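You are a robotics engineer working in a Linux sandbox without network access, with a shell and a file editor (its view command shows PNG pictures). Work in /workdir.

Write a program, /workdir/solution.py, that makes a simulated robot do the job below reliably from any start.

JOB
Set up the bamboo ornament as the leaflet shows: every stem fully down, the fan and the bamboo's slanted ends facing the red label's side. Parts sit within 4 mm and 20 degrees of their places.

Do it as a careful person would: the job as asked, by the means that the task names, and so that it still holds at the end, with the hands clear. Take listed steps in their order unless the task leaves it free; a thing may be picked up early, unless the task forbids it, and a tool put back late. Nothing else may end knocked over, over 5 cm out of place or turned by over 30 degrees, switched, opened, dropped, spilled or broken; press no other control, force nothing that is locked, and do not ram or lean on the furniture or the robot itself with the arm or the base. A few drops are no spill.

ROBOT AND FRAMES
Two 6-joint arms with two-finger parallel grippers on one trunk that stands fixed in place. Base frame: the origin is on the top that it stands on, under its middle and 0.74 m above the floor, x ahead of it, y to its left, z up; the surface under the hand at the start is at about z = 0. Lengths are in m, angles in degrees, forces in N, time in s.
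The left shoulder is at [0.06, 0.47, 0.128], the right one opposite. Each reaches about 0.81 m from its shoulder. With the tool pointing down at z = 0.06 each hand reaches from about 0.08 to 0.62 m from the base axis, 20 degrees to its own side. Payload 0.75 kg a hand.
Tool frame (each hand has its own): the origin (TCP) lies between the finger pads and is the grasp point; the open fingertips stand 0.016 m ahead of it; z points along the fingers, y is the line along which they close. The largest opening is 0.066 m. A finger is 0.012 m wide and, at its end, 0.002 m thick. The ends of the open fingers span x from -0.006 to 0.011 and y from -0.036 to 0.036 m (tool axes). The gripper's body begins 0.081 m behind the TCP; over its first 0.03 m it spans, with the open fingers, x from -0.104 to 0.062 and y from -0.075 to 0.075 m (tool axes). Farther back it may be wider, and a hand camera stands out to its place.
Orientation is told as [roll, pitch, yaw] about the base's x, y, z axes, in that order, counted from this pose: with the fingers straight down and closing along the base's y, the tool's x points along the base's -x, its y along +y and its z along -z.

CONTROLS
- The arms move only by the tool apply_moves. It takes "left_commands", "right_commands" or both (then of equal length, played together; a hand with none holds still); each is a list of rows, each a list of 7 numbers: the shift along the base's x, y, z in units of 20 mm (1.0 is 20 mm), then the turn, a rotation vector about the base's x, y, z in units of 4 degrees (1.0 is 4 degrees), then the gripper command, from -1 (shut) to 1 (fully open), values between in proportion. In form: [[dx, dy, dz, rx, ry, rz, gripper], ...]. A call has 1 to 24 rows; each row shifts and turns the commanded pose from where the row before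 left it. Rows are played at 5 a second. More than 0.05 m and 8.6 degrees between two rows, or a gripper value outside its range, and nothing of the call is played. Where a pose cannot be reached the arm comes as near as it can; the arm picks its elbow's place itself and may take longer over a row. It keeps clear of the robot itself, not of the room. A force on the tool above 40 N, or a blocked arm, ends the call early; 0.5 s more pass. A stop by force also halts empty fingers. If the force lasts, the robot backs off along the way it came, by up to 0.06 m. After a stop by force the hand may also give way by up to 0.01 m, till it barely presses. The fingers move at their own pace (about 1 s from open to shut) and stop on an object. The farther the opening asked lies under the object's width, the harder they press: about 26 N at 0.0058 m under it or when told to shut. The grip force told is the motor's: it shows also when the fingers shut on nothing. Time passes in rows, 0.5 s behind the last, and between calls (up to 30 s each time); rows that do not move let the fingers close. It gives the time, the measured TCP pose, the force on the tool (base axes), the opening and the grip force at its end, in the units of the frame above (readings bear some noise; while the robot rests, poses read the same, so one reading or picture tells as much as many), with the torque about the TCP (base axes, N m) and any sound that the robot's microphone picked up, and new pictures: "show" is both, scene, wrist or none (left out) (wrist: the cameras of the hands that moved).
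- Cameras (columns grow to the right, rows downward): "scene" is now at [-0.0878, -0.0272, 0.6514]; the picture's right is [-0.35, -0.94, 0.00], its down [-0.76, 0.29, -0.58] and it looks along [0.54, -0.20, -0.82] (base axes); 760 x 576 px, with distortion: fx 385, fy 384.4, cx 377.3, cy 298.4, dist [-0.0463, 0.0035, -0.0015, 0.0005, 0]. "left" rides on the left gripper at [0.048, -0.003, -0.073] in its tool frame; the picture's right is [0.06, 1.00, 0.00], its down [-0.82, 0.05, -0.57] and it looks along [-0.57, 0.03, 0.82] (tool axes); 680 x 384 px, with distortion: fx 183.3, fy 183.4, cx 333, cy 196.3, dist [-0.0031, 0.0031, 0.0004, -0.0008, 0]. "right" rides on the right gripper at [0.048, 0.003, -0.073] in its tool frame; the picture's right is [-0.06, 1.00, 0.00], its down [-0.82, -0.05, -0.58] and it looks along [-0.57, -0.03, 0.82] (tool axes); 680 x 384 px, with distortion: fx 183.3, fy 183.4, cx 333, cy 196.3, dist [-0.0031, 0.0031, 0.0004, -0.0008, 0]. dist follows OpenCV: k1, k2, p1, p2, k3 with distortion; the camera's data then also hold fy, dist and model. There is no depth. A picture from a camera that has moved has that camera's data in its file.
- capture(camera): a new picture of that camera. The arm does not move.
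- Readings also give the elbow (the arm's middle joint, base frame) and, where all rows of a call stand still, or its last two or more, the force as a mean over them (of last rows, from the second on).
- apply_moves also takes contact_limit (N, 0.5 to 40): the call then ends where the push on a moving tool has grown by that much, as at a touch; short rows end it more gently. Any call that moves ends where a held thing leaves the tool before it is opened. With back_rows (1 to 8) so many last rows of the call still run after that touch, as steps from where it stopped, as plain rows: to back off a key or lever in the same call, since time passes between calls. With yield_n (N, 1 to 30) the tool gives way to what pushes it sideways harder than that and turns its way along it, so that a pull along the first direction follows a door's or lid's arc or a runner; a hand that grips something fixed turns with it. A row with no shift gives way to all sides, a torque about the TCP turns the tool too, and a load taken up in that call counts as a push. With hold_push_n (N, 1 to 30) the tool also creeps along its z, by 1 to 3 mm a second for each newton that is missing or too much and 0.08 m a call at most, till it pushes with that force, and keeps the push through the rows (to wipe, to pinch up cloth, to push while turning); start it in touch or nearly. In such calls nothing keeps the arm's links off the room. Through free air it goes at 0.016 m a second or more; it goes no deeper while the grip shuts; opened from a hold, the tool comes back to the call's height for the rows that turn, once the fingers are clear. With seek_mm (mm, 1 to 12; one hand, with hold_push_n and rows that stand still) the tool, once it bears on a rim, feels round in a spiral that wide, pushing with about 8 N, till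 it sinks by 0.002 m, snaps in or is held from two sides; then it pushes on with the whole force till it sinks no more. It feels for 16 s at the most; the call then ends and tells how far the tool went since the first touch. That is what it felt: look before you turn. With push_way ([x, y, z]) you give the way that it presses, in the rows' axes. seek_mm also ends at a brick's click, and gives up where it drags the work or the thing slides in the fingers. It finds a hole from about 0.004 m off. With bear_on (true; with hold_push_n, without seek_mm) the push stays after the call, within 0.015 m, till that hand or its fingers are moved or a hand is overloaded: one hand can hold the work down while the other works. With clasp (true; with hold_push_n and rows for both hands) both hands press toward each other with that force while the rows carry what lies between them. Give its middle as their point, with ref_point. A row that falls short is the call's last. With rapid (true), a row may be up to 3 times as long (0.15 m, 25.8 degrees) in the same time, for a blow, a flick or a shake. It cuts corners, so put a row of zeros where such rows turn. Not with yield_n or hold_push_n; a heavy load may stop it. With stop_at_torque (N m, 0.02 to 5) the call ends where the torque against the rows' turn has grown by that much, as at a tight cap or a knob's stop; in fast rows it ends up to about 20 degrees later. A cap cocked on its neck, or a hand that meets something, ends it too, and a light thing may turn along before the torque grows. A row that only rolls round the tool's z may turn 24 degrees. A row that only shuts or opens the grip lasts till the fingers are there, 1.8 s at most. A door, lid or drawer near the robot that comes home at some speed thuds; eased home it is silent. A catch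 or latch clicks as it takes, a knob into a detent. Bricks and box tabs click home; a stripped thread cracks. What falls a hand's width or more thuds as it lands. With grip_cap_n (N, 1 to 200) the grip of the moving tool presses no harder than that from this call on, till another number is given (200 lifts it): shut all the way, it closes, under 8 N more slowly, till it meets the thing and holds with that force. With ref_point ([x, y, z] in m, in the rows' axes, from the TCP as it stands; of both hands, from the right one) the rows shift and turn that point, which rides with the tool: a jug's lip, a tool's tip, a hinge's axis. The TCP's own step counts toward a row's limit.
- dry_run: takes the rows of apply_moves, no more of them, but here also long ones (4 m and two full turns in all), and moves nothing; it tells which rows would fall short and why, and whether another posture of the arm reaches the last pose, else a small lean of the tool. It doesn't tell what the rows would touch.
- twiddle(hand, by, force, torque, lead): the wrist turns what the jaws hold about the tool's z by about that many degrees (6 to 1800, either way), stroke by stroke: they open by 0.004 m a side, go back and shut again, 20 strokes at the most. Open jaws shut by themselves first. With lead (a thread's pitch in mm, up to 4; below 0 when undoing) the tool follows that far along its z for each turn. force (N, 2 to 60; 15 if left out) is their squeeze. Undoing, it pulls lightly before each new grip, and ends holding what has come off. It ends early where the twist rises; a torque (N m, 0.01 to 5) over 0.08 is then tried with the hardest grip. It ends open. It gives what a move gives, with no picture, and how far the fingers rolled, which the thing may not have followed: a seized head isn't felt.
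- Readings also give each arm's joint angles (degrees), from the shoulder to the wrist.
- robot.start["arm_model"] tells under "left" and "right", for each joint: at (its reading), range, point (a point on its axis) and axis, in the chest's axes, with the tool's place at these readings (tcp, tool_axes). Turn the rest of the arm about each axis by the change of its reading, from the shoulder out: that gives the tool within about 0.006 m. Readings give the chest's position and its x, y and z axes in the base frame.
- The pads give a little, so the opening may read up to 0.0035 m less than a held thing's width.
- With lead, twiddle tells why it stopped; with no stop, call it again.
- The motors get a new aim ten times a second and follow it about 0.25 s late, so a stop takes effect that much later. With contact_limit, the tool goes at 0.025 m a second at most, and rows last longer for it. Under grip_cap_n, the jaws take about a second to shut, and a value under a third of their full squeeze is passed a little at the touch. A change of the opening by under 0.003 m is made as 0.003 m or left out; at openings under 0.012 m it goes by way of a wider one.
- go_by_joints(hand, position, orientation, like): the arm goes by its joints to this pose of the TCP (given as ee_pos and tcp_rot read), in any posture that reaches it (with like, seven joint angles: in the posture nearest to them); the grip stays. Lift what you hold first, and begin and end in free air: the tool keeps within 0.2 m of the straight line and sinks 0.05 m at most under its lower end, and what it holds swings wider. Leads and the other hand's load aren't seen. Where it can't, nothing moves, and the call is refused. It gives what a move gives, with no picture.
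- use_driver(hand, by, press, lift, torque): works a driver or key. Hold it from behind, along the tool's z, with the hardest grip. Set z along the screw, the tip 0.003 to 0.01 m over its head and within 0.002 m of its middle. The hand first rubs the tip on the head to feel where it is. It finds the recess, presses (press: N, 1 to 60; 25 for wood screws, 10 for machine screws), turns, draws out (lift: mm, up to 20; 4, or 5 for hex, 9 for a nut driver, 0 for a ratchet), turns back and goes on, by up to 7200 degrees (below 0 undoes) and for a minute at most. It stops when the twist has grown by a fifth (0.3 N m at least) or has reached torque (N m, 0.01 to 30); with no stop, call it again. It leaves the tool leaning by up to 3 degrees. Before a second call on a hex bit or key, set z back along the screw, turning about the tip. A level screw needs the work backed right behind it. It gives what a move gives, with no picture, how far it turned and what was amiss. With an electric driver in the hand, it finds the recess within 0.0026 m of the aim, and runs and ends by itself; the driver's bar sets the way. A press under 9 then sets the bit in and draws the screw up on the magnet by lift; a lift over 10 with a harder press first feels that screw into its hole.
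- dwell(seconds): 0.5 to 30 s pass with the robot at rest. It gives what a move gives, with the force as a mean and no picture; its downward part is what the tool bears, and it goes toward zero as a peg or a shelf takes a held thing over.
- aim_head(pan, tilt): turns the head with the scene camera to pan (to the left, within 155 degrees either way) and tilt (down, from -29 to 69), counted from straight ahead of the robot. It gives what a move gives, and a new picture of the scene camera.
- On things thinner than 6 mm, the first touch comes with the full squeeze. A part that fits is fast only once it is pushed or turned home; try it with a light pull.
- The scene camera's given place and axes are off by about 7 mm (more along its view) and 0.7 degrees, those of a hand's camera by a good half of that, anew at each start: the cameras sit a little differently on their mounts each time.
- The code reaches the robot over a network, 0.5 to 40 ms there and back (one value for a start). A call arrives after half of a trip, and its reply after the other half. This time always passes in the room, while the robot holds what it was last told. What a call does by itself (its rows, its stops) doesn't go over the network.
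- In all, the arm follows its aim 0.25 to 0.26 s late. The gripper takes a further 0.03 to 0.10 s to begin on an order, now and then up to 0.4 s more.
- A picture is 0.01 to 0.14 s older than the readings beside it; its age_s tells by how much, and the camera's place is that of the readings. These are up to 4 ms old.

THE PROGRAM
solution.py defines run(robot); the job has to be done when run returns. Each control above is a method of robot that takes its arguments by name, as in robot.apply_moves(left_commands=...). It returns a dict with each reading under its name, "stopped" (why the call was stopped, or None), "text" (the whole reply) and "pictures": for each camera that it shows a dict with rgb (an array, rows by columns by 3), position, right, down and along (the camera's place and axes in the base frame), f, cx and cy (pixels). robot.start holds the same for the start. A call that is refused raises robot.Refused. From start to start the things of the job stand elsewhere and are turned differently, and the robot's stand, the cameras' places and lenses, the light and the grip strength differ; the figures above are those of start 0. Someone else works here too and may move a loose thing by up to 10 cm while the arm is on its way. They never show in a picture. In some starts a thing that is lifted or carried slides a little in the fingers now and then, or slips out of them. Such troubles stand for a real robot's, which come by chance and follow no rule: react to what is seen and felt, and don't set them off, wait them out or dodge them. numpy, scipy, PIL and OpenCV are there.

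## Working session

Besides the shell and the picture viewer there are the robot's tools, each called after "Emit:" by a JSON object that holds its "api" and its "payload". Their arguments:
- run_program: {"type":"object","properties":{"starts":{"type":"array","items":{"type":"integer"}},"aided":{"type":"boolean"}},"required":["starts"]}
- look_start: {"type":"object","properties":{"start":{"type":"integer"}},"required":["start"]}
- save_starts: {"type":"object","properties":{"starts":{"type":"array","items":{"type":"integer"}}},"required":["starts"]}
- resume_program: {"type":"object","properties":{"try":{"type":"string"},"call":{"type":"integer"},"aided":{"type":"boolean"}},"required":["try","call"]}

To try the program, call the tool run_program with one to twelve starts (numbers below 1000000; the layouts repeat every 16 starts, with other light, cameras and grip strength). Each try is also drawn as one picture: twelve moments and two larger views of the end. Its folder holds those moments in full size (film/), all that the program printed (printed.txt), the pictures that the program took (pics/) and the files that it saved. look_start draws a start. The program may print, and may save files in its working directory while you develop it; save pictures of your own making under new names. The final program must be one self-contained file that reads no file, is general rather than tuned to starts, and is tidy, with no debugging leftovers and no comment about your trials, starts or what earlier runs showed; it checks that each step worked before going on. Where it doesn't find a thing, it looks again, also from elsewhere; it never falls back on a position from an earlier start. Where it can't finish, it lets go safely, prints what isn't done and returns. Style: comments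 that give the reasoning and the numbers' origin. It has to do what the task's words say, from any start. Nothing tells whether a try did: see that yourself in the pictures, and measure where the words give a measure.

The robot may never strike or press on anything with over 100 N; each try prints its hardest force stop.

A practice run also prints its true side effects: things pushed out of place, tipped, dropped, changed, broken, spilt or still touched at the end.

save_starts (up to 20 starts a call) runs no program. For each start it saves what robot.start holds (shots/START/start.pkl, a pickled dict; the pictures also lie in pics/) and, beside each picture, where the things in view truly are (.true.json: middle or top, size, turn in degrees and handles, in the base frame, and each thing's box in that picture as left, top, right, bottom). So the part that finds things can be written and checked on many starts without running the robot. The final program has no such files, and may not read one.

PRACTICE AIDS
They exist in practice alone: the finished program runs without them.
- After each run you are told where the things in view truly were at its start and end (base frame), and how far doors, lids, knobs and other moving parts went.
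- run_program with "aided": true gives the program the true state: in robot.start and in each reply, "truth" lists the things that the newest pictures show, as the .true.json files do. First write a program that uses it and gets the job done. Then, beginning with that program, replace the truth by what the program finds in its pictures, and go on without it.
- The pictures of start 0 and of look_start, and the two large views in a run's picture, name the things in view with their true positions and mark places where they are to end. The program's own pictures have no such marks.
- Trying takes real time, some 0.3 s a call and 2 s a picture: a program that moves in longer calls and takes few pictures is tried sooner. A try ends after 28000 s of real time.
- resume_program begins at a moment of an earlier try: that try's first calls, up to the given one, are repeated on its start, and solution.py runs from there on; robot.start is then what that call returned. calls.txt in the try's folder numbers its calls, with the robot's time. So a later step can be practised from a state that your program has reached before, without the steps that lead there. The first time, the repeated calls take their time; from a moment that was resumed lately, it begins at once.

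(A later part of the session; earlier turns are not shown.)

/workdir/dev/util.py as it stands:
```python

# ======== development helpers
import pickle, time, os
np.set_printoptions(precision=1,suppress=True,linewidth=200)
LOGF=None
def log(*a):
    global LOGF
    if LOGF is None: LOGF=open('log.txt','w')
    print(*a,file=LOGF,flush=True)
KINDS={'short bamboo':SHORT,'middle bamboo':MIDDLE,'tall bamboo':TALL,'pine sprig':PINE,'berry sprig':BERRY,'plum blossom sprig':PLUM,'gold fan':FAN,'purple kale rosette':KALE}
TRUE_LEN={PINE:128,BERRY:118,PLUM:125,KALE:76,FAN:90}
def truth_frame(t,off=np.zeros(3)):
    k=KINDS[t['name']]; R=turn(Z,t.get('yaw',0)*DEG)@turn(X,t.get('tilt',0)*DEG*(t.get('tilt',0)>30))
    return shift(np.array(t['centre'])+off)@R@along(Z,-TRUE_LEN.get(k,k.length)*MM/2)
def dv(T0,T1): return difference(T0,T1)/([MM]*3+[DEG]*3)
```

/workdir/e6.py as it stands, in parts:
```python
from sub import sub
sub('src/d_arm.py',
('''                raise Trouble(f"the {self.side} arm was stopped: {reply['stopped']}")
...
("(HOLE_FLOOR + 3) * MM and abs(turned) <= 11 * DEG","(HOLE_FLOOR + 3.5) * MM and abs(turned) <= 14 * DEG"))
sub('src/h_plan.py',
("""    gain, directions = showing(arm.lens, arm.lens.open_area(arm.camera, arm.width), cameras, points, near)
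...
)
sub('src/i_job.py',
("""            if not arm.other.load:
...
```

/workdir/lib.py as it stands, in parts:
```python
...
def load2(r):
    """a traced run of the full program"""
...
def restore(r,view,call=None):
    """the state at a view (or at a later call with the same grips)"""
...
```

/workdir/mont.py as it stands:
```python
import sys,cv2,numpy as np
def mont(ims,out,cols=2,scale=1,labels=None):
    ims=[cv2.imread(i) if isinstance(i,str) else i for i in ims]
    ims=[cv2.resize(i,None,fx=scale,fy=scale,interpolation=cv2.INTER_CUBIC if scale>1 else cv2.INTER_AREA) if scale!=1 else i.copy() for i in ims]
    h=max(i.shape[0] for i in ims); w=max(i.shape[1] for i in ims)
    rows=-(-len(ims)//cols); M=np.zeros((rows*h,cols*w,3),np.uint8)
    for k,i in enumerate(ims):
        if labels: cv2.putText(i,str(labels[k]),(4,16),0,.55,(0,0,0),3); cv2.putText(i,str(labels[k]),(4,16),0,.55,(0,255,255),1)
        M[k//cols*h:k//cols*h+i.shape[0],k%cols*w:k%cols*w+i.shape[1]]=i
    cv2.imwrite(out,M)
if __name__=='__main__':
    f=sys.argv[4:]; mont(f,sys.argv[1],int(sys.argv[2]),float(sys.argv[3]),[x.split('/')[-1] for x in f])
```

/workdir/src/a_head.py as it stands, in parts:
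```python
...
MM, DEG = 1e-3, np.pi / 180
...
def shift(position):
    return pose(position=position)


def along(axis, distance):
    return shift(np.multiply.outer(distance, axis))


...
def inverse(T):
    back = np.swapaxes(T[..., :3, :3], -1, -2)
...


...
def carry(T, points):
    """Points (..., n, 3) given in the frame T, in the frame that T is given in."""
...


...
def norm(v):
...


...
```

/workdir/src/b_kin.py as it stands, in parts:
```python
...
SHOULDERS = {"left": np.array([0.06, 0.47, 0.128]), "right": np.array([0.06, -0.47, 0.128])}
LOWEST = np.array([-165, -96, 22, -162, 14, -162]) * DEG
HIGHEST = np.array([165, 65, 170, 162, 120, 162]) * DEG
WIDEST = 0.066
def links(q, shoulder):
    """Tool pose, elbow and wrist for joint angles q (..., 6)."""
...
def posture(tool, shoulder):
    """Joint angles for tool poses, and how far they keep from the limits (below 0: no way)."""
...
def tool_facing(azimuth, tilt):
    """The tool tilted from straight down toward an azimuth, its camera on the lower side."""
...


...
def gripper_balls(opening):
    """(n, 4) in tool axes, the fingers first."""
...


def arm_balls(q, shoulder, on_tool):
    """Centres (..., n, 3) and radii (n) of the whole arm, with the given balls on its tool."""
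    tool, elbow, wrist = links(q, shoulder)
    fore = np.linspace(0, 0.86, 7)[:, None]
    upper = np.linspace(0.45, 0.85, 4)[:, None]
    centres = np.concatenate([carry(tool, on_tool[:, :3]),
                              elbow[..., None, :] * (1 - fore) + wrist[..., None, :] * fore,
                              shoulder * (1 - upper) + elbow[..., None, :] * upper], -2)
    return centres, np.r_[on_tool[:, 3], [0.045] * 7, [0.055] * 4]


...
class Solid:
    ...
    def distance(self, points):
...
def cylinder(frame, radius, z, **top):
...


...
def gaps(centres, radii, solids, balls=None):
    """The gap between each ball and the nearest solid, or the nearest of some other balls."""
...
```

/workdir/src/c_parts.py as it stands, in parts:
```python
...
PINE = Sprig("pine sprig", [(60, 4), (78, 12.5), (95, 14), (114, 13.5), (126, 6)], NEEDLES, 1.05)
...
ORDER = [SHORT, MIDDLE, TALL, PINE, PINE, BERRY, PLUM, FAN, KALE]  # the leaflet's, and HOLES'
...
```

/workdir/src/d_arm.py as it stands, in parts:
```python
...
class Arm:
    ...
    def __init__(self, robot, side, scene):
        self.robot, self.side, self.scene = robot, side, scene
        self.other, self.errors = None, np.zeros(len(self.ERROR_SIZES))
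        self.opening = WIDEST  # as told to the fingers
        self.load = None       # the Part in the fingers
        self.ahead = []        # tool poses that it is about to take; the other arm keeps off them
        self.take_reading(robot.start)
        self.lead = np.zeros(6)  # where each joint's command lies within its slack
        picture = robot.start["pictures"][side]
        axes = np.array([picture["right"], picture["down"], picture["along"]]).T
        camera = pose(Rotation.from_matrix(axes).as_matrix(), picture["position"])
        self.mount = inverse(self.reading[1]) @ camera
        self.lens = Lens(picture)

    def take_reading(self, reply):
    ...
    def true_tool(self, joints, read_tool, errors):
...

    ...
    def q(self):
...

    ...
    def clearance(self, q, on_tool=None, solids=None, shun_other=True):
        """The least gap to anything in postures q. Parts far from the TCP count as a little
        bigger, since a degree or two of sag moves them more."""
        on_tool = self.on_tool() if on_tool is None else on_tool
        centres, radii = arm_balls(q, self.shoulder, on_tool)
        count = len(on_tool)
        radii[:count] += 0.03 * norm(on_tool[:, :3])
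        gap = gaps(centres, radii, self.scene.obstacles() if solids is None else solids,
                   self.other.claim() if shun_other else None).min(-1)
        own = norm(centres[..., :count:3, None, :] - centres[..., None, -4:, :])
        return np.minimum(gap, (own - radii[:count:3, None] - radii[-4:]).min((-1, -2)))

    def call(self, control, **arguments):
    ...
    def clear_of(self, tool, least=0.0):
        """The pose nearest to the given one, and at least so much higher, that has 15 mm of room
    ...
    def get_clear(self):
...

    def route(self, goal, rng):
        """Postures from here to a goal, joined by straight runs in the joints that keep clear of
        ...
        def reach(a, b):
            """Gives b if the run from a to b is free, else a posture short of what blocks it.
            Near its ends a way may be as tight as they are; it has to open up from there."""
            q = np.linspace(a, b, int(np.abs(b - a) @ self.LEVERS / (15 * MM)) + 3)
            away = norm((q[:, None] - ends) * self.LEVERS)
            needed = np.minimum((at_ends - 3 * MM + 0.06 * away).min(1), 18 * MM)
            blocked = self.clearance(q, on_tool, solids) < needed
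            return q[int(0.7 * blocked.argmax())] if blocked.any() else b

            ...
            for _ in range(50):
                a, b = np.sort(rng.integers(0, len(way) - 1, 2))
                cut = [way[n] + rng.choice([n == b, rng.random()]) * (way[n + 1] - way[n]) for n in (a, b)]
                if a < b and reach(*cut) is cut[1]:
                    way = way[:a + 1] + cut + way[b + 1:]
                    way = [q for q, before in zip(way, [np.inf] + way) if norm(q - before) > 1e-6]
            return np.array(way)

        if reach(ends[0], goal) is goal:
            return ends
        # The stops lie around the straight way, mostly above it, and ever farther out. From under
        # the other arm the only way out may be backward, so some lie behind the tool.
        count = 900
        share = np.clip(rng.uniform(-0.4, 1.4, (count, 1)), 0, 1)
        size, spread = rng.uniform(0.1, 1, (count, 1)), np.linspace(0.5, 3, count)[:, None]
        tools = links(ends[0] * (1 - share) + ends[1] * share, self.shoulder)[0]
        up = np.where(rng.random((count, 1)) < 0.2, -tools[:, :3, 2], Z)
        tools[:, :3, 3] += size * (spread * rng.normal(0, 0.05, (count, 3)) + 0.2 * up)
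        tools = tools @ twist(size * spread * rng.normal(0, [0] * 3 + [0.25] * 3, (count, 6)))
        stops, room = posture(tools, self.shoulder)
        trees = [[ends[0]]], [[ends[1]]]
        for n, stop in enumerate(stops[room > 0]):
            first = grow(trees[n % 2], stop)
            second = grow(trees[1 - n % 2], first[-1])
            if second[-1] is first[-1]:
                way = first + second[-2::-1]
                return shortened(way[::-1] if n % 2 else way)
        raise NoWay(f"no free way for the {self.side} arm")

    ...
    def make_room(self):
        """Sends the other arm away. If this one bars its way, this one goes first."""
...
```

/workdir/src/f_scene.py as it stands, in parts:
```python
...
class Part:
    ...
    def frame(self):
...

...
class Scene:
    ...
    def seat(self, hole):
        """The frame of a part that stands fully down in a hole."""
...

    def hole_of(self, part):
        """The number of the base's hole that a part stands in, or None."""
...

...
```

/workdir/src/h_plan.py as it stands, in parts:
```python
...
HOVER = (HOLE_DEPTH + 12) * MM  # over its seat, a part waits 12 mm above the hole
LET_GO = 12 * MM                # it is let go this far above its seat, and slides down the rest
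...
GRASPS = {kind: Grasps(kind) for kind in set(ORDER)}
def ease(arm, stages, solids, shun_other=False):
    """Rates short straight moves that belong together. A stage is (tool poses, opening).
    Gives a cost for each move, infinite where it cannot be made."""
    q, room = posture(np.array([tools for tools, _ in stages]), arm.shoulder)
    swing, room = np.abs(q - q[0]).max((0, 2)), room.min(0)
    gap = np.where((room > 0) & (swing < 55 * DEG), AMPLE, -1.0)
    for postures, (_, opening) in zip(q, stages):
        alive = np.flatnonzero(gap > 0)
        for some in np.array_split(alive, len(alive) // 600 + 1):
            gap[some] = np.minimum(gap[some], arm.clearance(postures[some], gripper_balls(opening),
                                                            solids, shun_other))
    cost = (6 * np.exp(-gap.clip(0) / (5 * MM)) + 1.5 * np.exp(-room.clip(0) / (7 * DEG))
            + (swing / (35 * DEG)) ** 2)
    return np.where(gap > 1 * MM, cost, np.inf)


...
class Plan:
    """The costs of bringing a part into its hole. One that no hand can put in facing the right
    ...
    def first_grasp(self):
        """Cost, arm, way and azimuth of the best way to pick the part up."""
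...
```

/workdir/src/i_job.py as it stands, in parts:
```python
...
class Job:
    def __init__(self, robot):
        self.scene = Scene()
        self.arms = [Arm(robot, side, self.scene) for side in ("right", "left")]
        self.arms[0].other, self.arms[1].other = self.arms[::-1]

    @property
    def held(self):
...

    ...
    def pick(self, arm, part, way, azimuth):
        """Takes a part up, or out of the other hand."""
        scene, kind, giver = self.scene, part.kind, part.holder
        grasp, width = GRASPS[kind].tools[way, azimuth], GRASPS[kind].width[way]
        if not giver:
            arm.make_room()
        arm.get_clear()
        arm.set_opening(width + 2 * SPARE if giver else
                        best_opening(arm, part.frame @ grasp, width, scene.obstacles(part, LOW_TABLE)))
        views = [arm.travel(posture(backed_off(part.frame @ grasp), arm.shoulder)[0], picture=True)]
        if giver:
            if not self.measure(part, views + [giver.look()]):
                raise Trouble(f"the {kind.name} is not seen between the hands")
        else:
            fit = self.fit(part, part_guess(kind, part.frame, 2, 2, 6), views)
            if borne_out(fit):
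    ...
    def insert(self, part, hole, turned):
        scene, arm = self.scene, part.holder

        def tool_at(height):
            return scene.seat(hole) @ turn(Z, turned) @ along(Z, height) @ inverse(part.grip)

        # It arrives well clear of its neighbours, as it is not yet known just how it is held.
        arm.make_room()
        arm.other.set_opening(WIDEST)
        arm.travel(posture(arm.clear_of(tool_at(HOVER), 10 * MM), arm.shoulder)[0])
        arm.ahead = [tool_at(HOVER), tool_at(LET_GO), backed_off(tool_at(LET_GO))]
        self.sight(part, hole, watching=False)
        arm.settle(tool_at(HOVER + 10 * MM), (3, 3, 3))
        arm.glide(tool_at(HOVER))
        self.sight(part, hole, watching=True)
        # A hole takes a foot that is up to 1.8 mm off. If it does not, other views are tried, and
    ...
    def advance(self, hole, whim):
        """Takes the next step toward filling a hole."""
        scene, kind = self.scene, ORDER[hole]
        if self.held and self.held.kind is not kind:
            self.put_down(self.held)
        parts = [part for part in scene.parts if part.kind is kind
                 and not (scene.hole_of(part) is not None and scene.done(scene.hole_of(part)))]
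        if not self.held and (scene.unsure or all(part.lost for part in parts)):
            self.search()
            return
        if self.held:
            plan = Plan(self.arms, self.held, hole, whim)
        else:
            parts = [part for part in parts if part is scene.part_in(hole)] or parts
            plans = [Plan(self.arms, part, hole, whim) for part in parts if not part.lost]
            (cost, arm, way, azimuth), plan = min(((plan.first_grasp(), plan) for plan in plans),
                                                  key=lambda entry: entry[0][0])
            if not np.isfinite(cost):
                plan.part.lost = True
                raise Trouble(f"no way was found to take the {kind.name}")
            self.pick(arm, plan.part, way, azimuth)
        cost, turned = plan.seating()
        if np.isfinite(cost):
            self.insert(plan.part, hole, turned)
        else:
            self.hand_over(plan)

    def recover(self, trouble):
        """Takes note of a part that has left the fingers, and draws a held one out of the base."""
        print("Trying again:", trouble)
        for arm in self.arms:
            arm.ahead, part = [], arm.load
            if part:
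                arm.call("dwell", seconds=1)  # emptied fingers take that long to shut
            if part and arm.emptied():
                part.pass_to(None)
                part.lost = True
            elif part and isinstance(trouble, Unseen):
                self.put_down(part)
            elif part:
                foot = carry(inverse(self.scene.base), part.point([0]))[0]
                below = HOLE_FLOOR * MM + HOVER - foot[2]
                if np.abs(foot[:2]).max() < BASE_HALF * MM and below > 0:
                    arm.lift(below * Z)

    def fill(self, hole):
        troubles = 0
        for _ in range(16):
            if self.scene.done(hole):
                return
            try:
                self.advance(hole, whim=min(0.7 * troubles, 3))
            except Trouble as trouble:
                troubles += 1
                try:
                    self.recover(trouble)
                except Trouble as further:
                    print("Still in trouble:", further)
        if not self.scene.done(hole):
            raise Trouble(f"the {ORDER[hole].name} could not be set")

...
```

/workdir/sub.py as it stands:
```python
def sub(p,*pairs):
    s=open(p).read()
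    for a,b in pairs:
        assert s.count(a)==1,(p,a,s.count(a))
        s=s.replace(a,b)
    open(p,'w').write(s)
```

View /workdir/v/a.png

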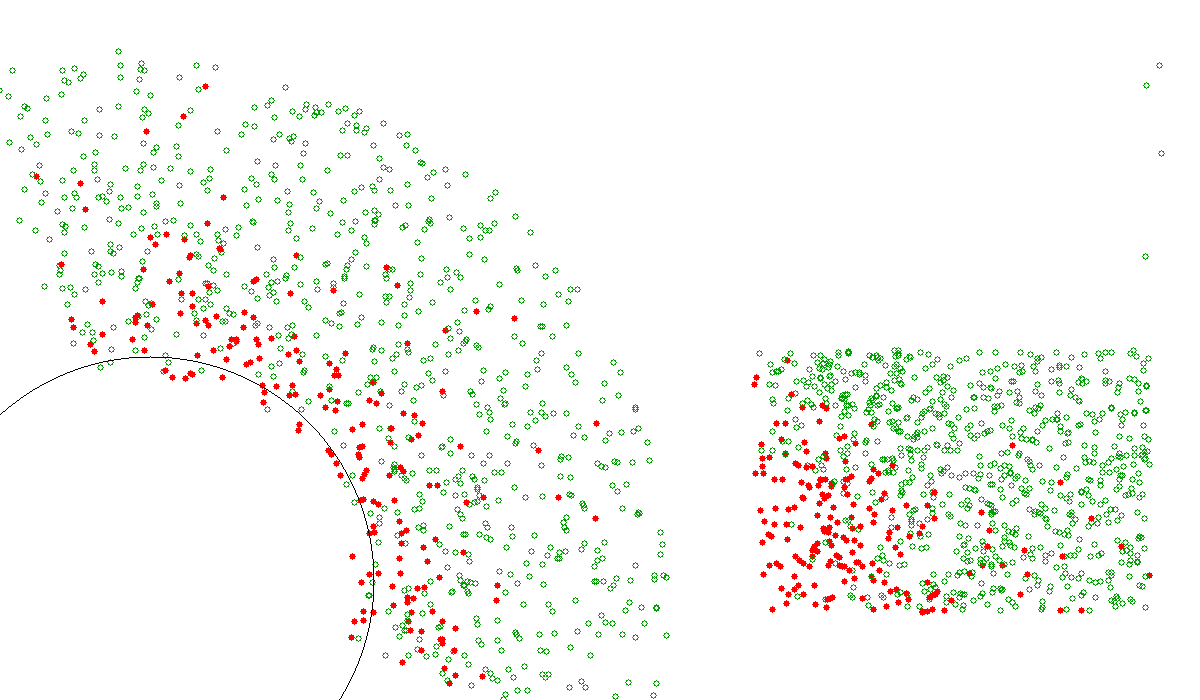

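```bash
cd /workdir && cat > t55.py <<'EOF'
from lib import *
def own_gaps(arm,m):
    sh=SHOULDERS[arm.side]; base=cylinder(shift(sh*[1,1,0]),111,(0,80)); o=[]
    for T in (m[2][1],arm.true_tool(*m[2],arm.errors)):
      for w in (m[4],.066):
        b=gripper_balls(w); d=base.distance(carry(T,b[:,:3]))-b[:,3]; o.append('%.0f(%d)'%(d.min()/MM,d.argmin()-len(b)))
    print(*o)
for r,cs in (('015_start57',(156,159,165,170,175,180,185,190,195,200)),('015_start58',(153,158,163,168,169))):
    D,sc,arms,V=load2(r)
    for c in cs: print(c,end=' '); own_gaps(arms['right'],D['moves'][c-1])
EOF
python t55.py
```

```text
156 17(-38) 11(-38) 12(-38) 6(-38)
159 13(-7) 8(-35) 11(-35) 4(-35)
165 9(-38) 4(-38) 15(-38) 9(-38)
170 11(-41) 5(-41) 12(-38) 5(-41)
175 14(-35) 5(-38) 11(-35) 2(-38)
180 13(-7) 7(-35) 11(-35) 2(-35)
185 10(-38) 4(-38) 16(-38) 9(-38)
190 15(-35) 8(-38) 11(-35) 3(-38)
195 15(-41) 9(-41) 22(-38) 15(-41)
200 22(-38) 14(-38) 28(-38) 20(-38)
153 6(-7) 6(-7) 8(-65) 1(-65)
158 7(-7) 7(-7) 8(-7) 3(-65)
163 6(-7) 6(-7) 7(-7) 6(-65)
168 8(-7) 8(-7) 7(-7) 7(-7)
169 6(-7) 6(-7) 5(-7) 5(-7)
```

```bash
cd /workdir && python - <<'EOF'
from sub import sub
sub('src/b_kin.py',("upper = np.linspace(0.45, 0.85, 4)[:, None]","upper = np.linspace(0.56, 0.88, 4)[:, None]"))
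sub('src/d_arm.py',
('''        self.take_reading(robot.start)
''','''        self.shunned = []      # postures in which a step has gone wrong
        # The robot keeps the hand, taken as wide open, out of this (mapped with dry_run).
        self.guard = cylinder(shift(SHOULDERS[side] * [1, 1, 0]), 119, (0, 88))
        self.take_reading(robot.start)
'''),
('''        return np.minimum(gap, (own - radii[:count:3, None] - radii[-4:]).min((-1, -2)))
''','''        read_tool, hand = links(q - self.errors[:6], SHOULDERS[self.side])[0], gripper_balls(WIDEST)
        return np.min([gap, (own - radii[:count:3, None] - radii[-4:]).min((-1, -2)),
                       gaps(carry(read_tool, hand[:, :3]), hand[:, 3], [self.guard]).min(-1)], 0)
'''),
('''            needed = np.minimum((at_ends - 3 * MM + 0.06 * away).min(1), 18 * MM)
''','''            needed = np.minimum((at_ends - 3 * MM + 0.06 * care * away).min(1), care * 18 * MM)
'''),
('''        if reach(ends[0], goal) is goal:
''','''        care = 1
        if reach(ends[0], goal) is goal:
'''),
("        count = 900\n","        count = 600\n"),
('''        stops, room = posture(tools, self.shoulder)
        trees = [[ends[0]]], [[ends[1]]]
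        for n, stop in enumerate(stops[room > 0]):
''','''        trees = [[ends[0]]], [[ends[1]]]
        for n, stop in enumerate(np.clip(posture(tools, self.shoulder)[0], LOWEST, HIGHEST)):
            care = np.interp(n, [200, count], [1, 0.4])  # a tight way is better than none
'''))
sub('src/h_plan.py',
('''            + (swing / (35 * DEG)) ** 2)
''','''            + (swing / (35 * DEG)) ** 2
            + sum(4 * np.exp(-(norm((q[0] - bad) * arm.LEVERS) / 0.12) ** 2) for bad in arm.shunned))
'''))
sub('src/i_job.py',
('''        self.arms[0].other, self.arms[1].other = self.arms[::-1]
''','''        self.arms[0].other, self.arms[1].other = self.arms[::-1]
        self.attempt = {}  # {arm: tool pose} of the grasp or the placing that is under way
'''),
('''        if not giver:
            arm.make_room()
        arm.get_clear()
''','''        self.attempt = {arm: part.frame @ grasp}
        if not giver:
            arm.make_room()
        arm.get_clear()
'''),
('''        # It arrives well clear of its neighbours, as it is not yet known just how it is held.
''','''        self.attempt = {arm: tool_at(LET_GO)}
        # It arrives well clear of its neighbours, as it is not yet known just how it is held.
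'''),
('''        scene, kind = self.scene, ORDER[hole]
        if self.held and''','''        scene, kind, self.attempt = self.scene, ORDER[hole], {}
        if self.held and'''),
('''        print("Trying again:", trouble)
''','''        print("Trying again:", trouble)
        for arm, tool in self.attempt.items():
            arm.shunned.append(posture(tool, arm.shoulder)[0])
'''),
('''        troubles = 0
''','''        troubles = 0
        for arm in self.arms:
            arm.shunned = []
'''))
EOF
cat > t51.py <<'EOF'
from lib import *
def bench(R,goal,n=4):
  for rep in range(n):
    t=time.time()
    try: w=R.route(goal,sc.rng); print(len(w),'%.1fs'%(time.time()-t),'len %.2f/%.2f'%(norm(np.diff(w,axis=0)*R.LEVERS).sum(),norm((w[0]-w[-1])*R.LEVERS)),'min %.0f'%min(R.clearance(np.linspace(a,b,30)).min()/MM for a,b in zip(w,w[1:])),end=' | ')
    except NoWay: print('noway %.1f'%(time.time()-t),end=' | ')
  print()
D,sc,arms,V=restore('015_start62',17,35); R=arms['right']; part=R.load
bench(R,posture(R.clear_of(sc.seat(0)@along(Z,HOVER)@inverse(part.grip),10*MM),R.shoulder)[0])
D,sc,arms,V=restore('015_start61',56,149); R=arms['right']
bench(R,posture(shift([0.27,-.47,.36])@tool_facing(0,0),R.shoulder)[0])
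D,sc,arms,V=restore('015_start57',36,99); R=arms['left']; part=R.load
bench(R,posture(R.clear_of(sc.seat(2)@along(Z,HOVER)@inverse(part.grip),10*MM),R.shoulder)[0])
for r,v in (('015_start57',55),('015_start58',55)):
    D,sc,arms,V=restore(r,v); part=[p for p in sc.parts if p.kind is PINE and sc.hole_of(p) is None][0]
    t=time.time(); c,arm,w,a=Plan(list(arms.values()),part,4,0).first_grasp(); G=GRASPS[PINE]; print('%.1f'%c,arm.side,G.height[w],G.tilt[w],G.depth[w],a,'%.1fs'%(time.time()-t), posture(part.frame@G.tools[w,a],arm.shoulder)[0]/DEG)
EOF
python t51.py
```

```text
5 0.5s len 1.13/1.00 min 12 | 6 1.3s len 1.13/1.00 min 12 | 6 3.5s len 1.46/1.00 min 12 | 6 2.6s len 1.20/1.00 min 12 | 
3 0.2s len 1.42/1.33 min 11 | 4 0.3s len 1.38/1.33 min 10 | 4 0.5s len 1.36/1.33 min 10 | 5 0.2s len 1.36/1.33 min 10 | 
9 4.6s len 1.39/1.19 min 15 | 11 3.2s len 1.68/1.19 min 14 | 6 5.0s len 1.47/1.19 min 15 | 6 0.7s len 1.45/1.19 min 15 | 
6.8 right 52.0 90.0 -12.0 22 0.6s [ 42.5 -18.2 151.4  -5.   43.7 147.3]
5.6 right 82.0 80.0 -7.0 24 0.7s [  71.   -12.8  150.   -20.1   50.4 -105.9]
```

```bash
cd /workdir && grep -n -v "fit#\|settle\|lower\|sight ->\|    find" runs/015_start52/log.txt | sed -n 14,48p | cut -c1-170; echo; grep -n -v "fit#\|settle\|lower\|sight ->\|    find" runs/015_start50/log.txt | sed -n 14,22p | cut -c1-170
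```

```text
29:     survey -> ([0.42, 0.47, 0.46, 0.4, 0.34, 0.48, 0.63, 0.28, 0.4, 0.23, 0.39, 0.4, 0.3, 0.28, 0.36], array([ 239.3, -145.4]), np.float64(117.09066826028796), [array
30:[180 c35 cpu53 r73596] fill ================ 0 short bamboo
31:     first_grasp -> cost inf
32:[180 c35 cpu54 r73597] recover ('TROUBLE', Trouble('no way was found to take the short bamboo'), [0.0661, 0.0661])
33:[180 c35 cpu54 r73597] search 
43:[222 c43 cpu60 r73651] take_stock 5
51:     take_stock -> 
52:       short bamboo [315.1  77.6   5.7] [ 0. -0.  1.] -142 
53:       middle bamboo [316.3  21.2   5.3] [-0. -0.  1.] -22 
54:       tall bamboo [314.9 131.    5.4] [0. 0. 1.] -55 
55:       pine sprig [ 215.1 -424.7   14.2] [ 0.8 -0.5 -0. ] 58 
56:       pine sprig LOST 
57:       berry sprig [ 225.  -299.8    4.3] [ 0. -0.  1.] 72 
58:       plum blossom sprig [ 228.3 -372.3    5.4] [ 0. -0.  1.] -68 
59:       gold fan [240.4  36.1   6.4] [0. 0. 1.] 130 
60:       kale rosette [143.8  29.8   1.9] [-0. -0.  1.] 26 
61:       stands [((83, 64), array([280.3,  75.6])), ((64, 64), array([ 264.3, -333.7]))] leaflet (array([ 430.9, -183.3]), -103)
62:     first_grasp -> cost inf
63:[267 c50 cpu78 r73725] recover ('TROUBLE', Trouble('no way was found to take the short bamboo'), [0.0661, 0.0661])
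64:[267 c50 cpu78 r73725] search 
74:[308 c59 cpu83 r73773] take_stock 5
82:     take_stock -> 
83:       short bamboo [315.4  76.3   5.5] [ 0. -0.  1.] -138 
84:       middle bamboo [316.3  21.2   5.3] [-0. -0.  1.] -22 
85:       tall bamboo [314.9 131.    5.4] [0. 0. 1.] -55 
86:       pine sprig [ 215.1 -424.7   14.2] [ 0.8 -0.5 -0. ] 58 
87:       pine sprig LOST 
88:       berry sprig [ 225.  -299.8    4.3] [ 0. -0.  1.] 72 
89:       plum blossom sprig [ 228.3 -372.3    5.4] [ 0. -0.  1.] -68 
90:       gold fan [240.4  36.1   6.4] [0. 0. 1.] 130 
91:       kale rosette [143.8  29.8   1.9] [-0. -0.  1.] 26 
92:       stands [((83, 64), array([280.3,  75.6])), ((64, 64), array([ 264.3, -333.7]))] leaflet (array([ 430.9, -183.3]), -103)
93:     first_grasp -> cost inf
94:[354 c67 cpu98 r73847] recover ('TROUBLE', Trouble('no way was found to take the short bamboo'), [0.0661, 0.0661])
95:[354 c67 cpu98 r73847] search 

29:     survey -> ([0.4, 0.64, 0.29, 0.36, 0.58, 0.43, 0.44, 0.66, 0.31, 0.42, 0.23, 0.25, 0.35, 0.35, 0.34], array([ 301.3, -203.6]), np.float64(-92.3559235223361), [arr
30:[215 c42 cpu67 r73706] fill ================ 0 short bamboo
31:     first_grasp -> cost inf
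32:[215 c42 cpu68 r73707] recover ('TROUBLE', Trouble('no way was found to take the short bamboo'), [0.066, 0.066])
33:[215 c42 cpu68 r73707] search 
44:[271 c53 cpu73 r73765] take_stock 5
47:     take_stock -> 
48:       short bamboo [258.7  21.    5.9] [ 0. -0.  1.] -133 
49:       middle bamboo [263.6 -34.3   6.4] [-0.  0.  1.] -15 
```

```bash
cd /workdir && ls && wc -l src/*.py && cat build.sh
```

```text
an3.py
an4.py
an5.py
build.sh
cal1.py
cal2.py
cal3.py
dev
dv.py
e1.py
e2.py
e3.py
e4.py
e4r.py
e5.py
e6.py
fake.py
geo.py
grip1.py
grips.py
lib.py
mont.py
par.sh
pics
runs
shots
solution.py
src
src_old1
src_old2
src_old3
src_old4
start0
sub.py
summ.py
sv.py
t1.py
t10.py
t11.py
t12.py
t13.py
t14.py
t15.py
t16.py
t17.py
t18.py
t19.py
t2.py
t20.py
t21.py
t22.py
t23.py
t24.py
t25.py
t26.py
t27.py
t3.py
t30.py
t31.py
t32.py
t33.py
t34.py
t35.py
t36.py
t37.py
t38.py
t39.py
t4.py
t40.py
t41.py
t42.py
t43.py
t44.py
t45.py
t46.py
t47.py
t48.py
t49.py
t5.py
t50.py
t51.py
t52.py
t53.py
t54.py
t55.py
t56.py
t57.py
t6.py
t7.py
t8.py
t9.py
tip1.py
tl.py
undefined.py
v
vis0.py
   101 src/a_head.py
   137 src/b_kin.py
    90 src/bb_looks.py
   203 src/c_parts.py
   306 src/d_arm.py
   228 src/e_view.py
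   142 src/f_scene.py
   450 src/g_find.py
   262 src/h_plan.py
   422 src/i_job.py
  2341 total
#!/bin/bash
# build.sh extra files...
cd /workdir; export LC_ALL=C; cat src/*.py "$@" > solution.py
```

```bash
cd /workdir && cat src/i_job.py
```

```text
# ---------------------------------------------------------------- the job

CELLS = grid(np.arange(0.05, 0.62, 0.04), np.arange(-0.6, 0.2, 0.04), [0.03])  # the table, in spots
CLOSE, FAR = (0.11, 0.22), (0.2, 0.42)  # distances to look from


class Job:
    def __init__(self, robot):
        self.scene = Scene()
        self.arms = [Arm(robot, side, self.scene) for side in ("right", "left")]
        self.arms[0].other, self.arms[1].other = self.arms[::-1]
        self.attempt = {}  # {arm: tool pose} of the grasp or the placing that is under way

    @property
    def held(self):
        return self.arms[0].load or self.arms[1].load

    # ------------------------------------------------------------ looking

    def look_at(self, points, distances, earlier=(), weights=None, without=None, arms=None, merit=None):
        """Takes the view of some points that adds most to earlier ones. Gives None if there is
        none. An arm that holds a part stays where it is; an idle one gets out of the way."""
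        weights = np.ones(len(points)) if weights is None else weights
        choices = []
        for arm in arms or [arm for arm in self.arms if not arm.load]:
            q, cameras, gain = offers(arm, points, weights, distances, earlier,
                                      self.scene.things(without), bool(arm.other.load))
            gain *= (merit(q, cameras) if merit else 1) / (1 + 0.2 * norm((q - arm.q) * arm.LEVERS))
            choices += [(gain[n], arm, q[n]) for n in np.argsort(-gain)[:4] if gain[n] > 0]
        for _, arm, q in sorted(choices, key=lambda choice: -choice[0]):
            try:
                if not arm.other.load:
                    arm.make_room()
                return arm.travel(q, picture=True)
            except NoWay:
                continue
        return None

    def survey(self):
        """Looks the table over with both hand cameras. Most views also show the base's holes,
        from postures as different as can be, and so tell how each arm's readings are off."""
        scene, views, sightings = self.scene, [], []
        for arm, wanted in zip(self.arms, (9, 6)):
            def merit(q, cameras):
                been = [view.reading[0] for view in views if view.arm is arm]
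                novelty = np.minimum(cdist(q, been).min(1), 1.6) if been else 1
                if scene.base is None:
                    return novelty
                mouths = carry(scene.base, HOLE_MOUTHS)
                seen, directions = showing(arm.lens, arm.lens.open_area(arm.camera, arm.width),
                                           cameras, mouths, 0.27)
                return novelty * (0.1 + seen.min(1) * (directions[:, 0, 2] > 0.6))

            for _ in range(2 * wanted + 4):
                if sum(sighting[0].arm is arm for sighting in sightings) >= wanted:
                    break
                points, weights = CELLS, np.ones(len(CELLS))
                if scene.base is not None:
                    points = np.vstack([CELLS, carry(scene.base, HOLE_MOUTHS)])
                    weights = np.r_[weights, [len(CELLS) / len(HOLES) / 2] * len(HOLES)]
                view = self.look_at(points, FAR, views, weights, arms=[arm], merit=merit)
                if view:
                    views.append(view)
                    holes = find_holes(view)
                    if holes:
                        sightings.append((view, *holes))
                        scene.base, _ = calibrate(self.arms, sightings)
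        for view in views:
            view.place()
        sightings = [(view, *holes) for view in views if (holes := find_holes(view))]
        if any(sum(sighting[0].arm is arm for sighting in sightings) < 3 for arm in self.arms):
            raise Trouble("the base was not found")
        _, misfits = calibrate(self.arms, sightings)
        limit = max(1.1, np.median(misfits))
        scene.base, _ = calibrate(self.arms, [s for s, misfit in zip(sightings, misfits) if misfit <= limit])
        for view in views:
            view.place()
        scene.leaflet = find_leaflet(views, scene)
        self.take_stock(views)

    def take_stock(self, views):
        """Finds the lost parts in these views, and takes more of them till all are sure: close
        ones of what is doubtful, and others from wherever the table has been seen least."""
        scene = self.scene
        wanted = sorted((part for part in scene.parts if part.lost), key=lambda part: -part.kind.length)
        for rounds_left in range(5, -1, -1):
            doubtful = []
            for part in (part for part in wanted if part.lost):
                fit = find_part(part, views, scene)
                if fit and fit.merit > part.kind.plain * np.interp(rounds_left, [0, 4], [0.62, 0.8]):
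                    part.put(fit.frame)
                elif fit:
                    doubtful.append(axis_points(part.kind, fit.frame))
            find_stands(views, scene)
            scene.mind_the_lost()
            if not (rounds_left and any(part.lost for part in scene.parts)):
                break
            for points, distances in [(points, CLOSE) for points in doubtful * 2] + [(CELLS, FAR)]:
                view = self.look_at(points, distances, views)
                views += [view] if view else []
        # Now that it is known what hides what, all can be measured better.
        for part in (part for part in wanted if not part.lost):
            fit = fit_standing(part.kind, part.frame, views, scene, scene.things(part))
            if borne_out(fit):
                part.put(fit.frame)

    def search(self):
        """Something is not where it was. Looks the table over anew, most of all around the last
        places of what is missing, and gives up all that the new views speak against."""
        scene, views = self.scene, []
        scene.unseen = []
        self.withdraw()
        for arm in self.arms:
            arm.set_opening(WIDEST)
        scene.mind_the_lost()
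        weights = 0.2 + sum(np.exp(-(norm(CELLS - part.place[:3, 3]) / 0.13) ** 2)
                            for part in scene.parts if part.lost and part.place is not None)
        for _ in range(5):
            view = self.look_at(CELLS, (0.16, 0.34), views, weights * np.ones(len(CELLS)))
            views += [view] if view else []
        track_base(views, scene)
        for part in scene.standing():
            part.lost = absent(part, self.fit(part, part_guess(part.kind, part.frame, 2, 2, 8), views), views, scene)
        for half, stand in list(scene.stands.items()):
            del scene.stands[half]
            guess = level_guess(stand.frame @ along(Z, -STAND_TOP / 2 * MM), 2, 2)
            if not belied(Fitter(STANDS[half], guess, views, scene.things()).locate(scene.rng)):
                scene.stands[half] = stand
        self.take_stock(views)

    def fit(self, part, guess, views, by_colour=False):
        scene = self.scene
        return Fitter(part.kind.look, guess, views, scene.things(part), scene.looks(part)).locate(scene.rng, by_colour)

    def verify(self, parts, views):
        """Measures parts in their holes. More views are taken of one that seems to be amiss."""
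        scene = self.scene
        track_base(views, scene)
        for part in parts:
            hole, points = scene.hole_of(part), axis_points(part.kind, part.frame)
            guess = Guess(part.frame, part.frame, (0.7, 0.7, 4), (2, 2, 12 if part.kind.faces else 0))
            for more in (True, True, False):
                nearest = best_views(views, points, 4)
                fit = self.fit(part, guess, nearest)
                if borne_out(fit):
                    part.put(fit.frame)
                if not more or borne_out(fit) and scene.done(hole):
                    break
                view = self.look_at(points, CLOSE, views, without=part)
                if view:
                    views.append(view)
                    track_base([view], scene)
            part.lost = absent(part, fit, nearest, scene)

    def inspect(self):
        """Goes over the whole ornament from several sides: a later part may have upset an earlier."""
        parts, views = [part for part in self.scene.parts if self.scene.hole_of(part) is not None], []
        points = np.vstack([part.point([45, part.kind.length - 15]) for part in parts])
        for _ in range(4):
            view = self.look_at(points + 25 * MM * Z, (0.15, 0.26), views)
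            views += [view] if view else []
        self.verify(parts, views)

    # ------------------------------------------------------------ handling

    def pick(self, arm, part, way, azimuth):
        """Takes a part up, or out of the other hand."""
        scene, kind, giver = self.scene, part.kind, part.holder
        grasp, width = GRASPS[kind].tools[way, azimuth], GRASPS[kind].width[way]
        self.attempt = {arm: part.frame @ grasp}
        if not giver:
            arm.make_room()
        arm.get_clear()
        arm.set_opening(width + 2 * SPARE if giver else
                        best_opening(arm, part.frame @ grasp, width, scene.obstacles(part, LOW_TABLE)))
        views = [arm.travel(posture(backed_off(part.frame @ grasp), arm.shoulder)[0], picture=True)]
        if giver:
            if not self.measure(part, views + [giver.look()]):
                raise Trouble(f"the {kind.name} is not seen between the hands")
        else:
            fit = self.fit(part, part_guess(kind, part.frame, 2, 2, 6), views)
            if borne_out(fit):
                part.put(fit.frame)
            elif absent(part, fit, views, scene):
                part.lost = True
                raise Trouble(f"the {kind.name} is not where it was")
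        tool = part.frame @ grasp
        arm.settle(backed_off(tool), (4, 3, 12))
        arm.glide(backed_off(tool, 0.4))
        arm.glide(tool)
        arm.settle(tool, (2.5, 2, 2.5))
        opening = arm.opening
        arm.set_opening(0)
        if not arm.grips(width):
            self.let_go(arm, opening)
            if not giver:
                part.lost = True
            raise Trouble(f"the fingers did not close on the {kind.name}")
        out = way_out(part)
        part.pass_to(arm)
        # The fingers have centred it.
        part.grip[1, 3] -= carry(part.grip, GRASPS[kind].height[way] * MM * Z[None])[0, 1]
        if giver:
            self.let_go(giver, giver.width + 2 * SPARE)
        else:
            arm.lift(out)
            self.measure(part, [arm.look()])

    def let_go(self, arm, opening, picture=False):
        arm.set_opening(opening)
        if arm.load:
            arm.load.pass_to(None)
        return arm.glide(backed_off(arm.tool), picture)

    def measure(self, part, views):
        """Finds out how a held part sits in the fingers; tells whether the views show that.
        A pose far from the expected one has to fit clearly better to be believed."""
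        fit = self.fit(part, grip_guess(part, 1, 4), views)
        for _ in range(3 * (fit.merit < part.kind.plain)):
            far = self.fit(part, grip_guess(part, 3, 20), views, by_colour=True)
            fit = max(fit, far._replace(merit=far.merit - 0.12), key=lambda fit: fit.merit)
        if borne_out(fit):
            part.put(fit.frame)
        return borne_out(fit)

    def sight(self, part, hole, watching):
        """Measures a held part against the base, with its own hand's camera and with the other
        one. That looks on from the side; it goes there first unless it is `watching` already."""
        scene, arm, base, grip = self.scene, part.holder, self.scene.base, part.grip
        # It should see the foot now, the stem and the head on their way in, and some of the base.
        points = np.vstack([part.point([3]), carry(scene.seat(hole), np.outer(
            HOLE_DEPTH + np.r_[4, 13, 26, 42, 12 + part.kind.heart], Z * MM)),
            carry(base, HOLE_MOUTHS + 4 * MM * Z)])
        weights = np.r_[1, 3, 3, 1.5, 1, 1.5, [0.25] * len(HOLES)]
        views = [arm.look(), arm.other.look()] if watching else [arm.look()]
        for stays in (watching, False, False):
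            view = None if stays else self.look_at(points, CLOSE, views, weights)
            views += [view] if view else []
            track_base(views, scene)
            if np.abs(carry(scene.base, HOLE_MOUTHS) - carry(base, HOLE_MOUTHS)).max() > 10 * MM:
                raise Trouble("the base has been moved")
            if self.measure(part, views):
                break
        else:
            raise Unseen(f"the {part.kind.name} is not seen in the fingers")
        if norm(part.grip[:3, 3] - grip[:3, 3]) > 12 * MM:
            raise Trouble(f"the {part.kind.name} has shifted in the fingers")

    def lower(self, part, hole, aside):
        """Lowers a part into its hole in short steps, steering its foot to a point `aside` from
        the middle. The joints give about a millimetre for a newton, so a foot that lands on the
        rim shows as steps that fall short while the force grows."""
        arm, mouth = part.holder, carry(self.scene.base, HOLE_MOUTHS)[hole]
        aim, inside, owed, idle_force = mouth + aside, False, 0, -np.inf
        for _ in range(18):
            foot = part.point(0)
            height = foot[2] - mouth[2]
            if height < LET_GO - (HOLE_DEPTH - 2) * MM:
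                return
            if height < -3 * MM and not inside:
                aim, inside = foot, True  # the hole has shown where it truly is
            miss = (aim - foot) * [1, 1, 0]
            if norm(miss) < (0.8 if inside else 0.5) * MM or -3 * MM < height < 1 * MM:
                miss[:] = 0  # on the rim, a sideways move would drag the base along
            down = 3.5 * MM if -5 * MM < height < 9 * MM else 5.5 * MM
            arm.nudge(0.8 * miss - down * Z)
            short = down - (foot[2] - part.point(0)[2])
            owed = owed + short if short > 0.4 * down else 0
            if height > 3 * MM:
                idle_force = max(idle_force, arm.force[2])  # the joints' friction
            if owed > 6 * MM or owed > 2 * MM and arm.force[2] > idle_force + 3:
                arm.nudge(0.6 * owed * Z)
                return

    def insert(self, part, hole, turned):
        scene, arm = self.scene, part.holder

        def tool_at(height):
            return scene.seat(hole) @ turn(Z, turned) @ along(Z, height) @ inverse(part.grip)

        self.attempt = {arm: tool_at(LET_GO)}
        # It arrives well clear of its neighbours, as it is not yet known just how it is held.
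        arm.make_room()
        arm.other.set_opening(WIDEST)
        arm.travel(posture(arm.clear_of(tool_at(HOVER), 10 * MM), arm.shoulder)[0])
        arm.ahead = [tool_at(HOVER), tool_at(LET_GO), backed_off(tool_at(LET_GO))]
        self.sight(part, hole, watching=False)
        arm.settle(tool_at(HOVER + 10 * MM), (3, 3, 3))
        arm.glide(tool_at(HOVER))
        self.sight(part, hole, watching=True)
        # A hole takes a foot that is up to 1.8 mm off. If it does not, other views are tried, and
        # then points all round.
        for peck in range(7):
            self.lower(part, hole, turn(Z, peck * 90 * DEG)[:3, 0] * (1.8 * MM if peck > 2 else 0))
            self.sight(part, hole, watching=peck != 1)
            height = part.point(0)[2] - HOLE_FLOOR * MM
            if height < (HOLE_DEPTH - 9) * MM:
                break
            arm.lift((HOVER - height) * Z)
            arm.settle(tool_at(HOVER), (3, 3, 4))
        else:
            raise Trouble(f"the {part.kind.name} did not go into its hole")
        view = self.let_go(arm, best_opening(arm, arm.tool, arm.width + 2 * MM, scene.obstacles()), picture=True)
        arm.ahead = []
        part.put(scene.seat(hole) @ turn(Z, heading(part.frame) - heading(scene.base)))
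        self.verify([part], [view, arm.other.look()])

    def hand_over(self, plan):
        part, giver = plan.part, plan.part.holder
        frame, way, azimuth = plan.meeting()
        giver.make_room()
        giver.travel(posture(frame @ inverse(part.grip), giver.shoulder)[0])
        self.pick(giver.other, part, way, azimuth)

    def put_down(self, part):
        """Lays a held part on the table. It may roll, so it has to be looked for afterwards."""
        arm, tool = part.holder, resting_place(part)
        arm.make_room()
        arm.travel(posture(shift(HOVER * Z) @ tool, arm.shoulder)[0])
        arm.glide(tool)
        self.let_go(arm, min(arm.width + 2 * SPARE, WIDEST))
        part.lost = True

    # ------------------------------------------------------------ the whole of it

    def advance(self, hole, whim):
        """Takes the next step toward filling a hole."""
        scene, kind, self.attempt = self.scene, ORDER[hole], {}
        if self.held and self.held.kind is not kind:
            self.put_down(self.held)
        parts = [part for part in scene.parts if part.kind is kind
                 and not (scene.hole_of(part) is not None and scene.done(scene.hole_of(part)))]
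        if not self.held and (scene.unsure or all(part.lost for part in parts)):
            self.search()
            return
        if self.held:
            plan = Plan(self.arms, self.held, hole, whim)
        else:
            parts = [part for part in parts if part is scene.part_in(hole)] or parts
            plans = [Plan(self.arms, part, hole, whim) for part in parts if not part.lost]
            (cost, arm, way, azimuth), plan = min(((plan.first_grasp(), plan) for plan in plans),
                                                  key=lambda entry: entry[0][0])
            if not np.isfinite(cost):
                plan.part.lost = True
                raise Trouble(f"no way was found to take the {kind.name}")
            self.pick(arm, plan.part, way, azimuth)
        cost, turned = plan.seating()
        if np.isfinite(cost):
            self.insert(plan.part, hole, turned)
        else:
            self.hand_over(plan)

    def recover(self, trouble):
        """Takes note of a part that has left the fingers, and draws a held one out of the base."""
        print("Trying again:", trouble)
        for arm, tool in self.attempt.items():
            arm.shunned.append(posture(tool, arm.shoulder)[0])
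        for arm in self.arms:
            arm.ahead, part = [], arm.load
            if part:
                arm.call("dwell", seconds=1)  # emptied fingers take that long to shut
            if part and arm.emptied():
                part.pass_to(None)
                part.lost = True
            elif part and isinstance(trouble, Unseen):
                self.put_down(part)
            elif part:
                foot = carry(inverse(self.scene.base), part.point([0]))[0]
                below = HOLE_FLOOR * MM + HOVER - foot[2]
                if np.abs(foot[:2]).max() < BASE_HALF * MM and below > 0:
                    arm.lift(below * Z)

    def fill(self, hole):
        troubles = 0
        for arm in self.arms:
            arm.shunned = []
        for _ in range(16):
            if self.scene.done(hole):
                return
            try:
                self.advance(hole, whim=min(0.7 * troubles, 3))
            except Trouble as trouble:
                troubles += 1
                try:
                    self.recover(trouble)
                except Trouble as further:
                    print("Still in trouble:", further)
        if not self.scene.done(hole):
            raise Trouble(f"the {ORDER[hole].name} could not be set")

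    def missing(self):
        return [hole for hole in range(len(HOLES)) if not self.scene.done(hole)]

    def build(self):
        self.survey()
        for _ in range(3):
            for hole in self.missing():
                self.fill(hole)
            self.inspect()
            if not self.missing():
                return

    def withdraw(self):
        for arm in self.arms:
            arm.make_room()

    def leave(self):
        """Lets go of what is still held, and takes both hands away."""
        if self.held:
            self.put_down(self.held)
        self.withdraw()


def run(robot):
    job = Job(robot)
    for stage in job.build, job.leave:
        try:
            stage()
        except Trouble as trouble:
            print("Giving up:", trouble)
    missing = [ORDER[hole].name for hole in job.missing()]
    print("Not in place: " + ", ".join(missing) if missing else "The ornament is set up.")
```

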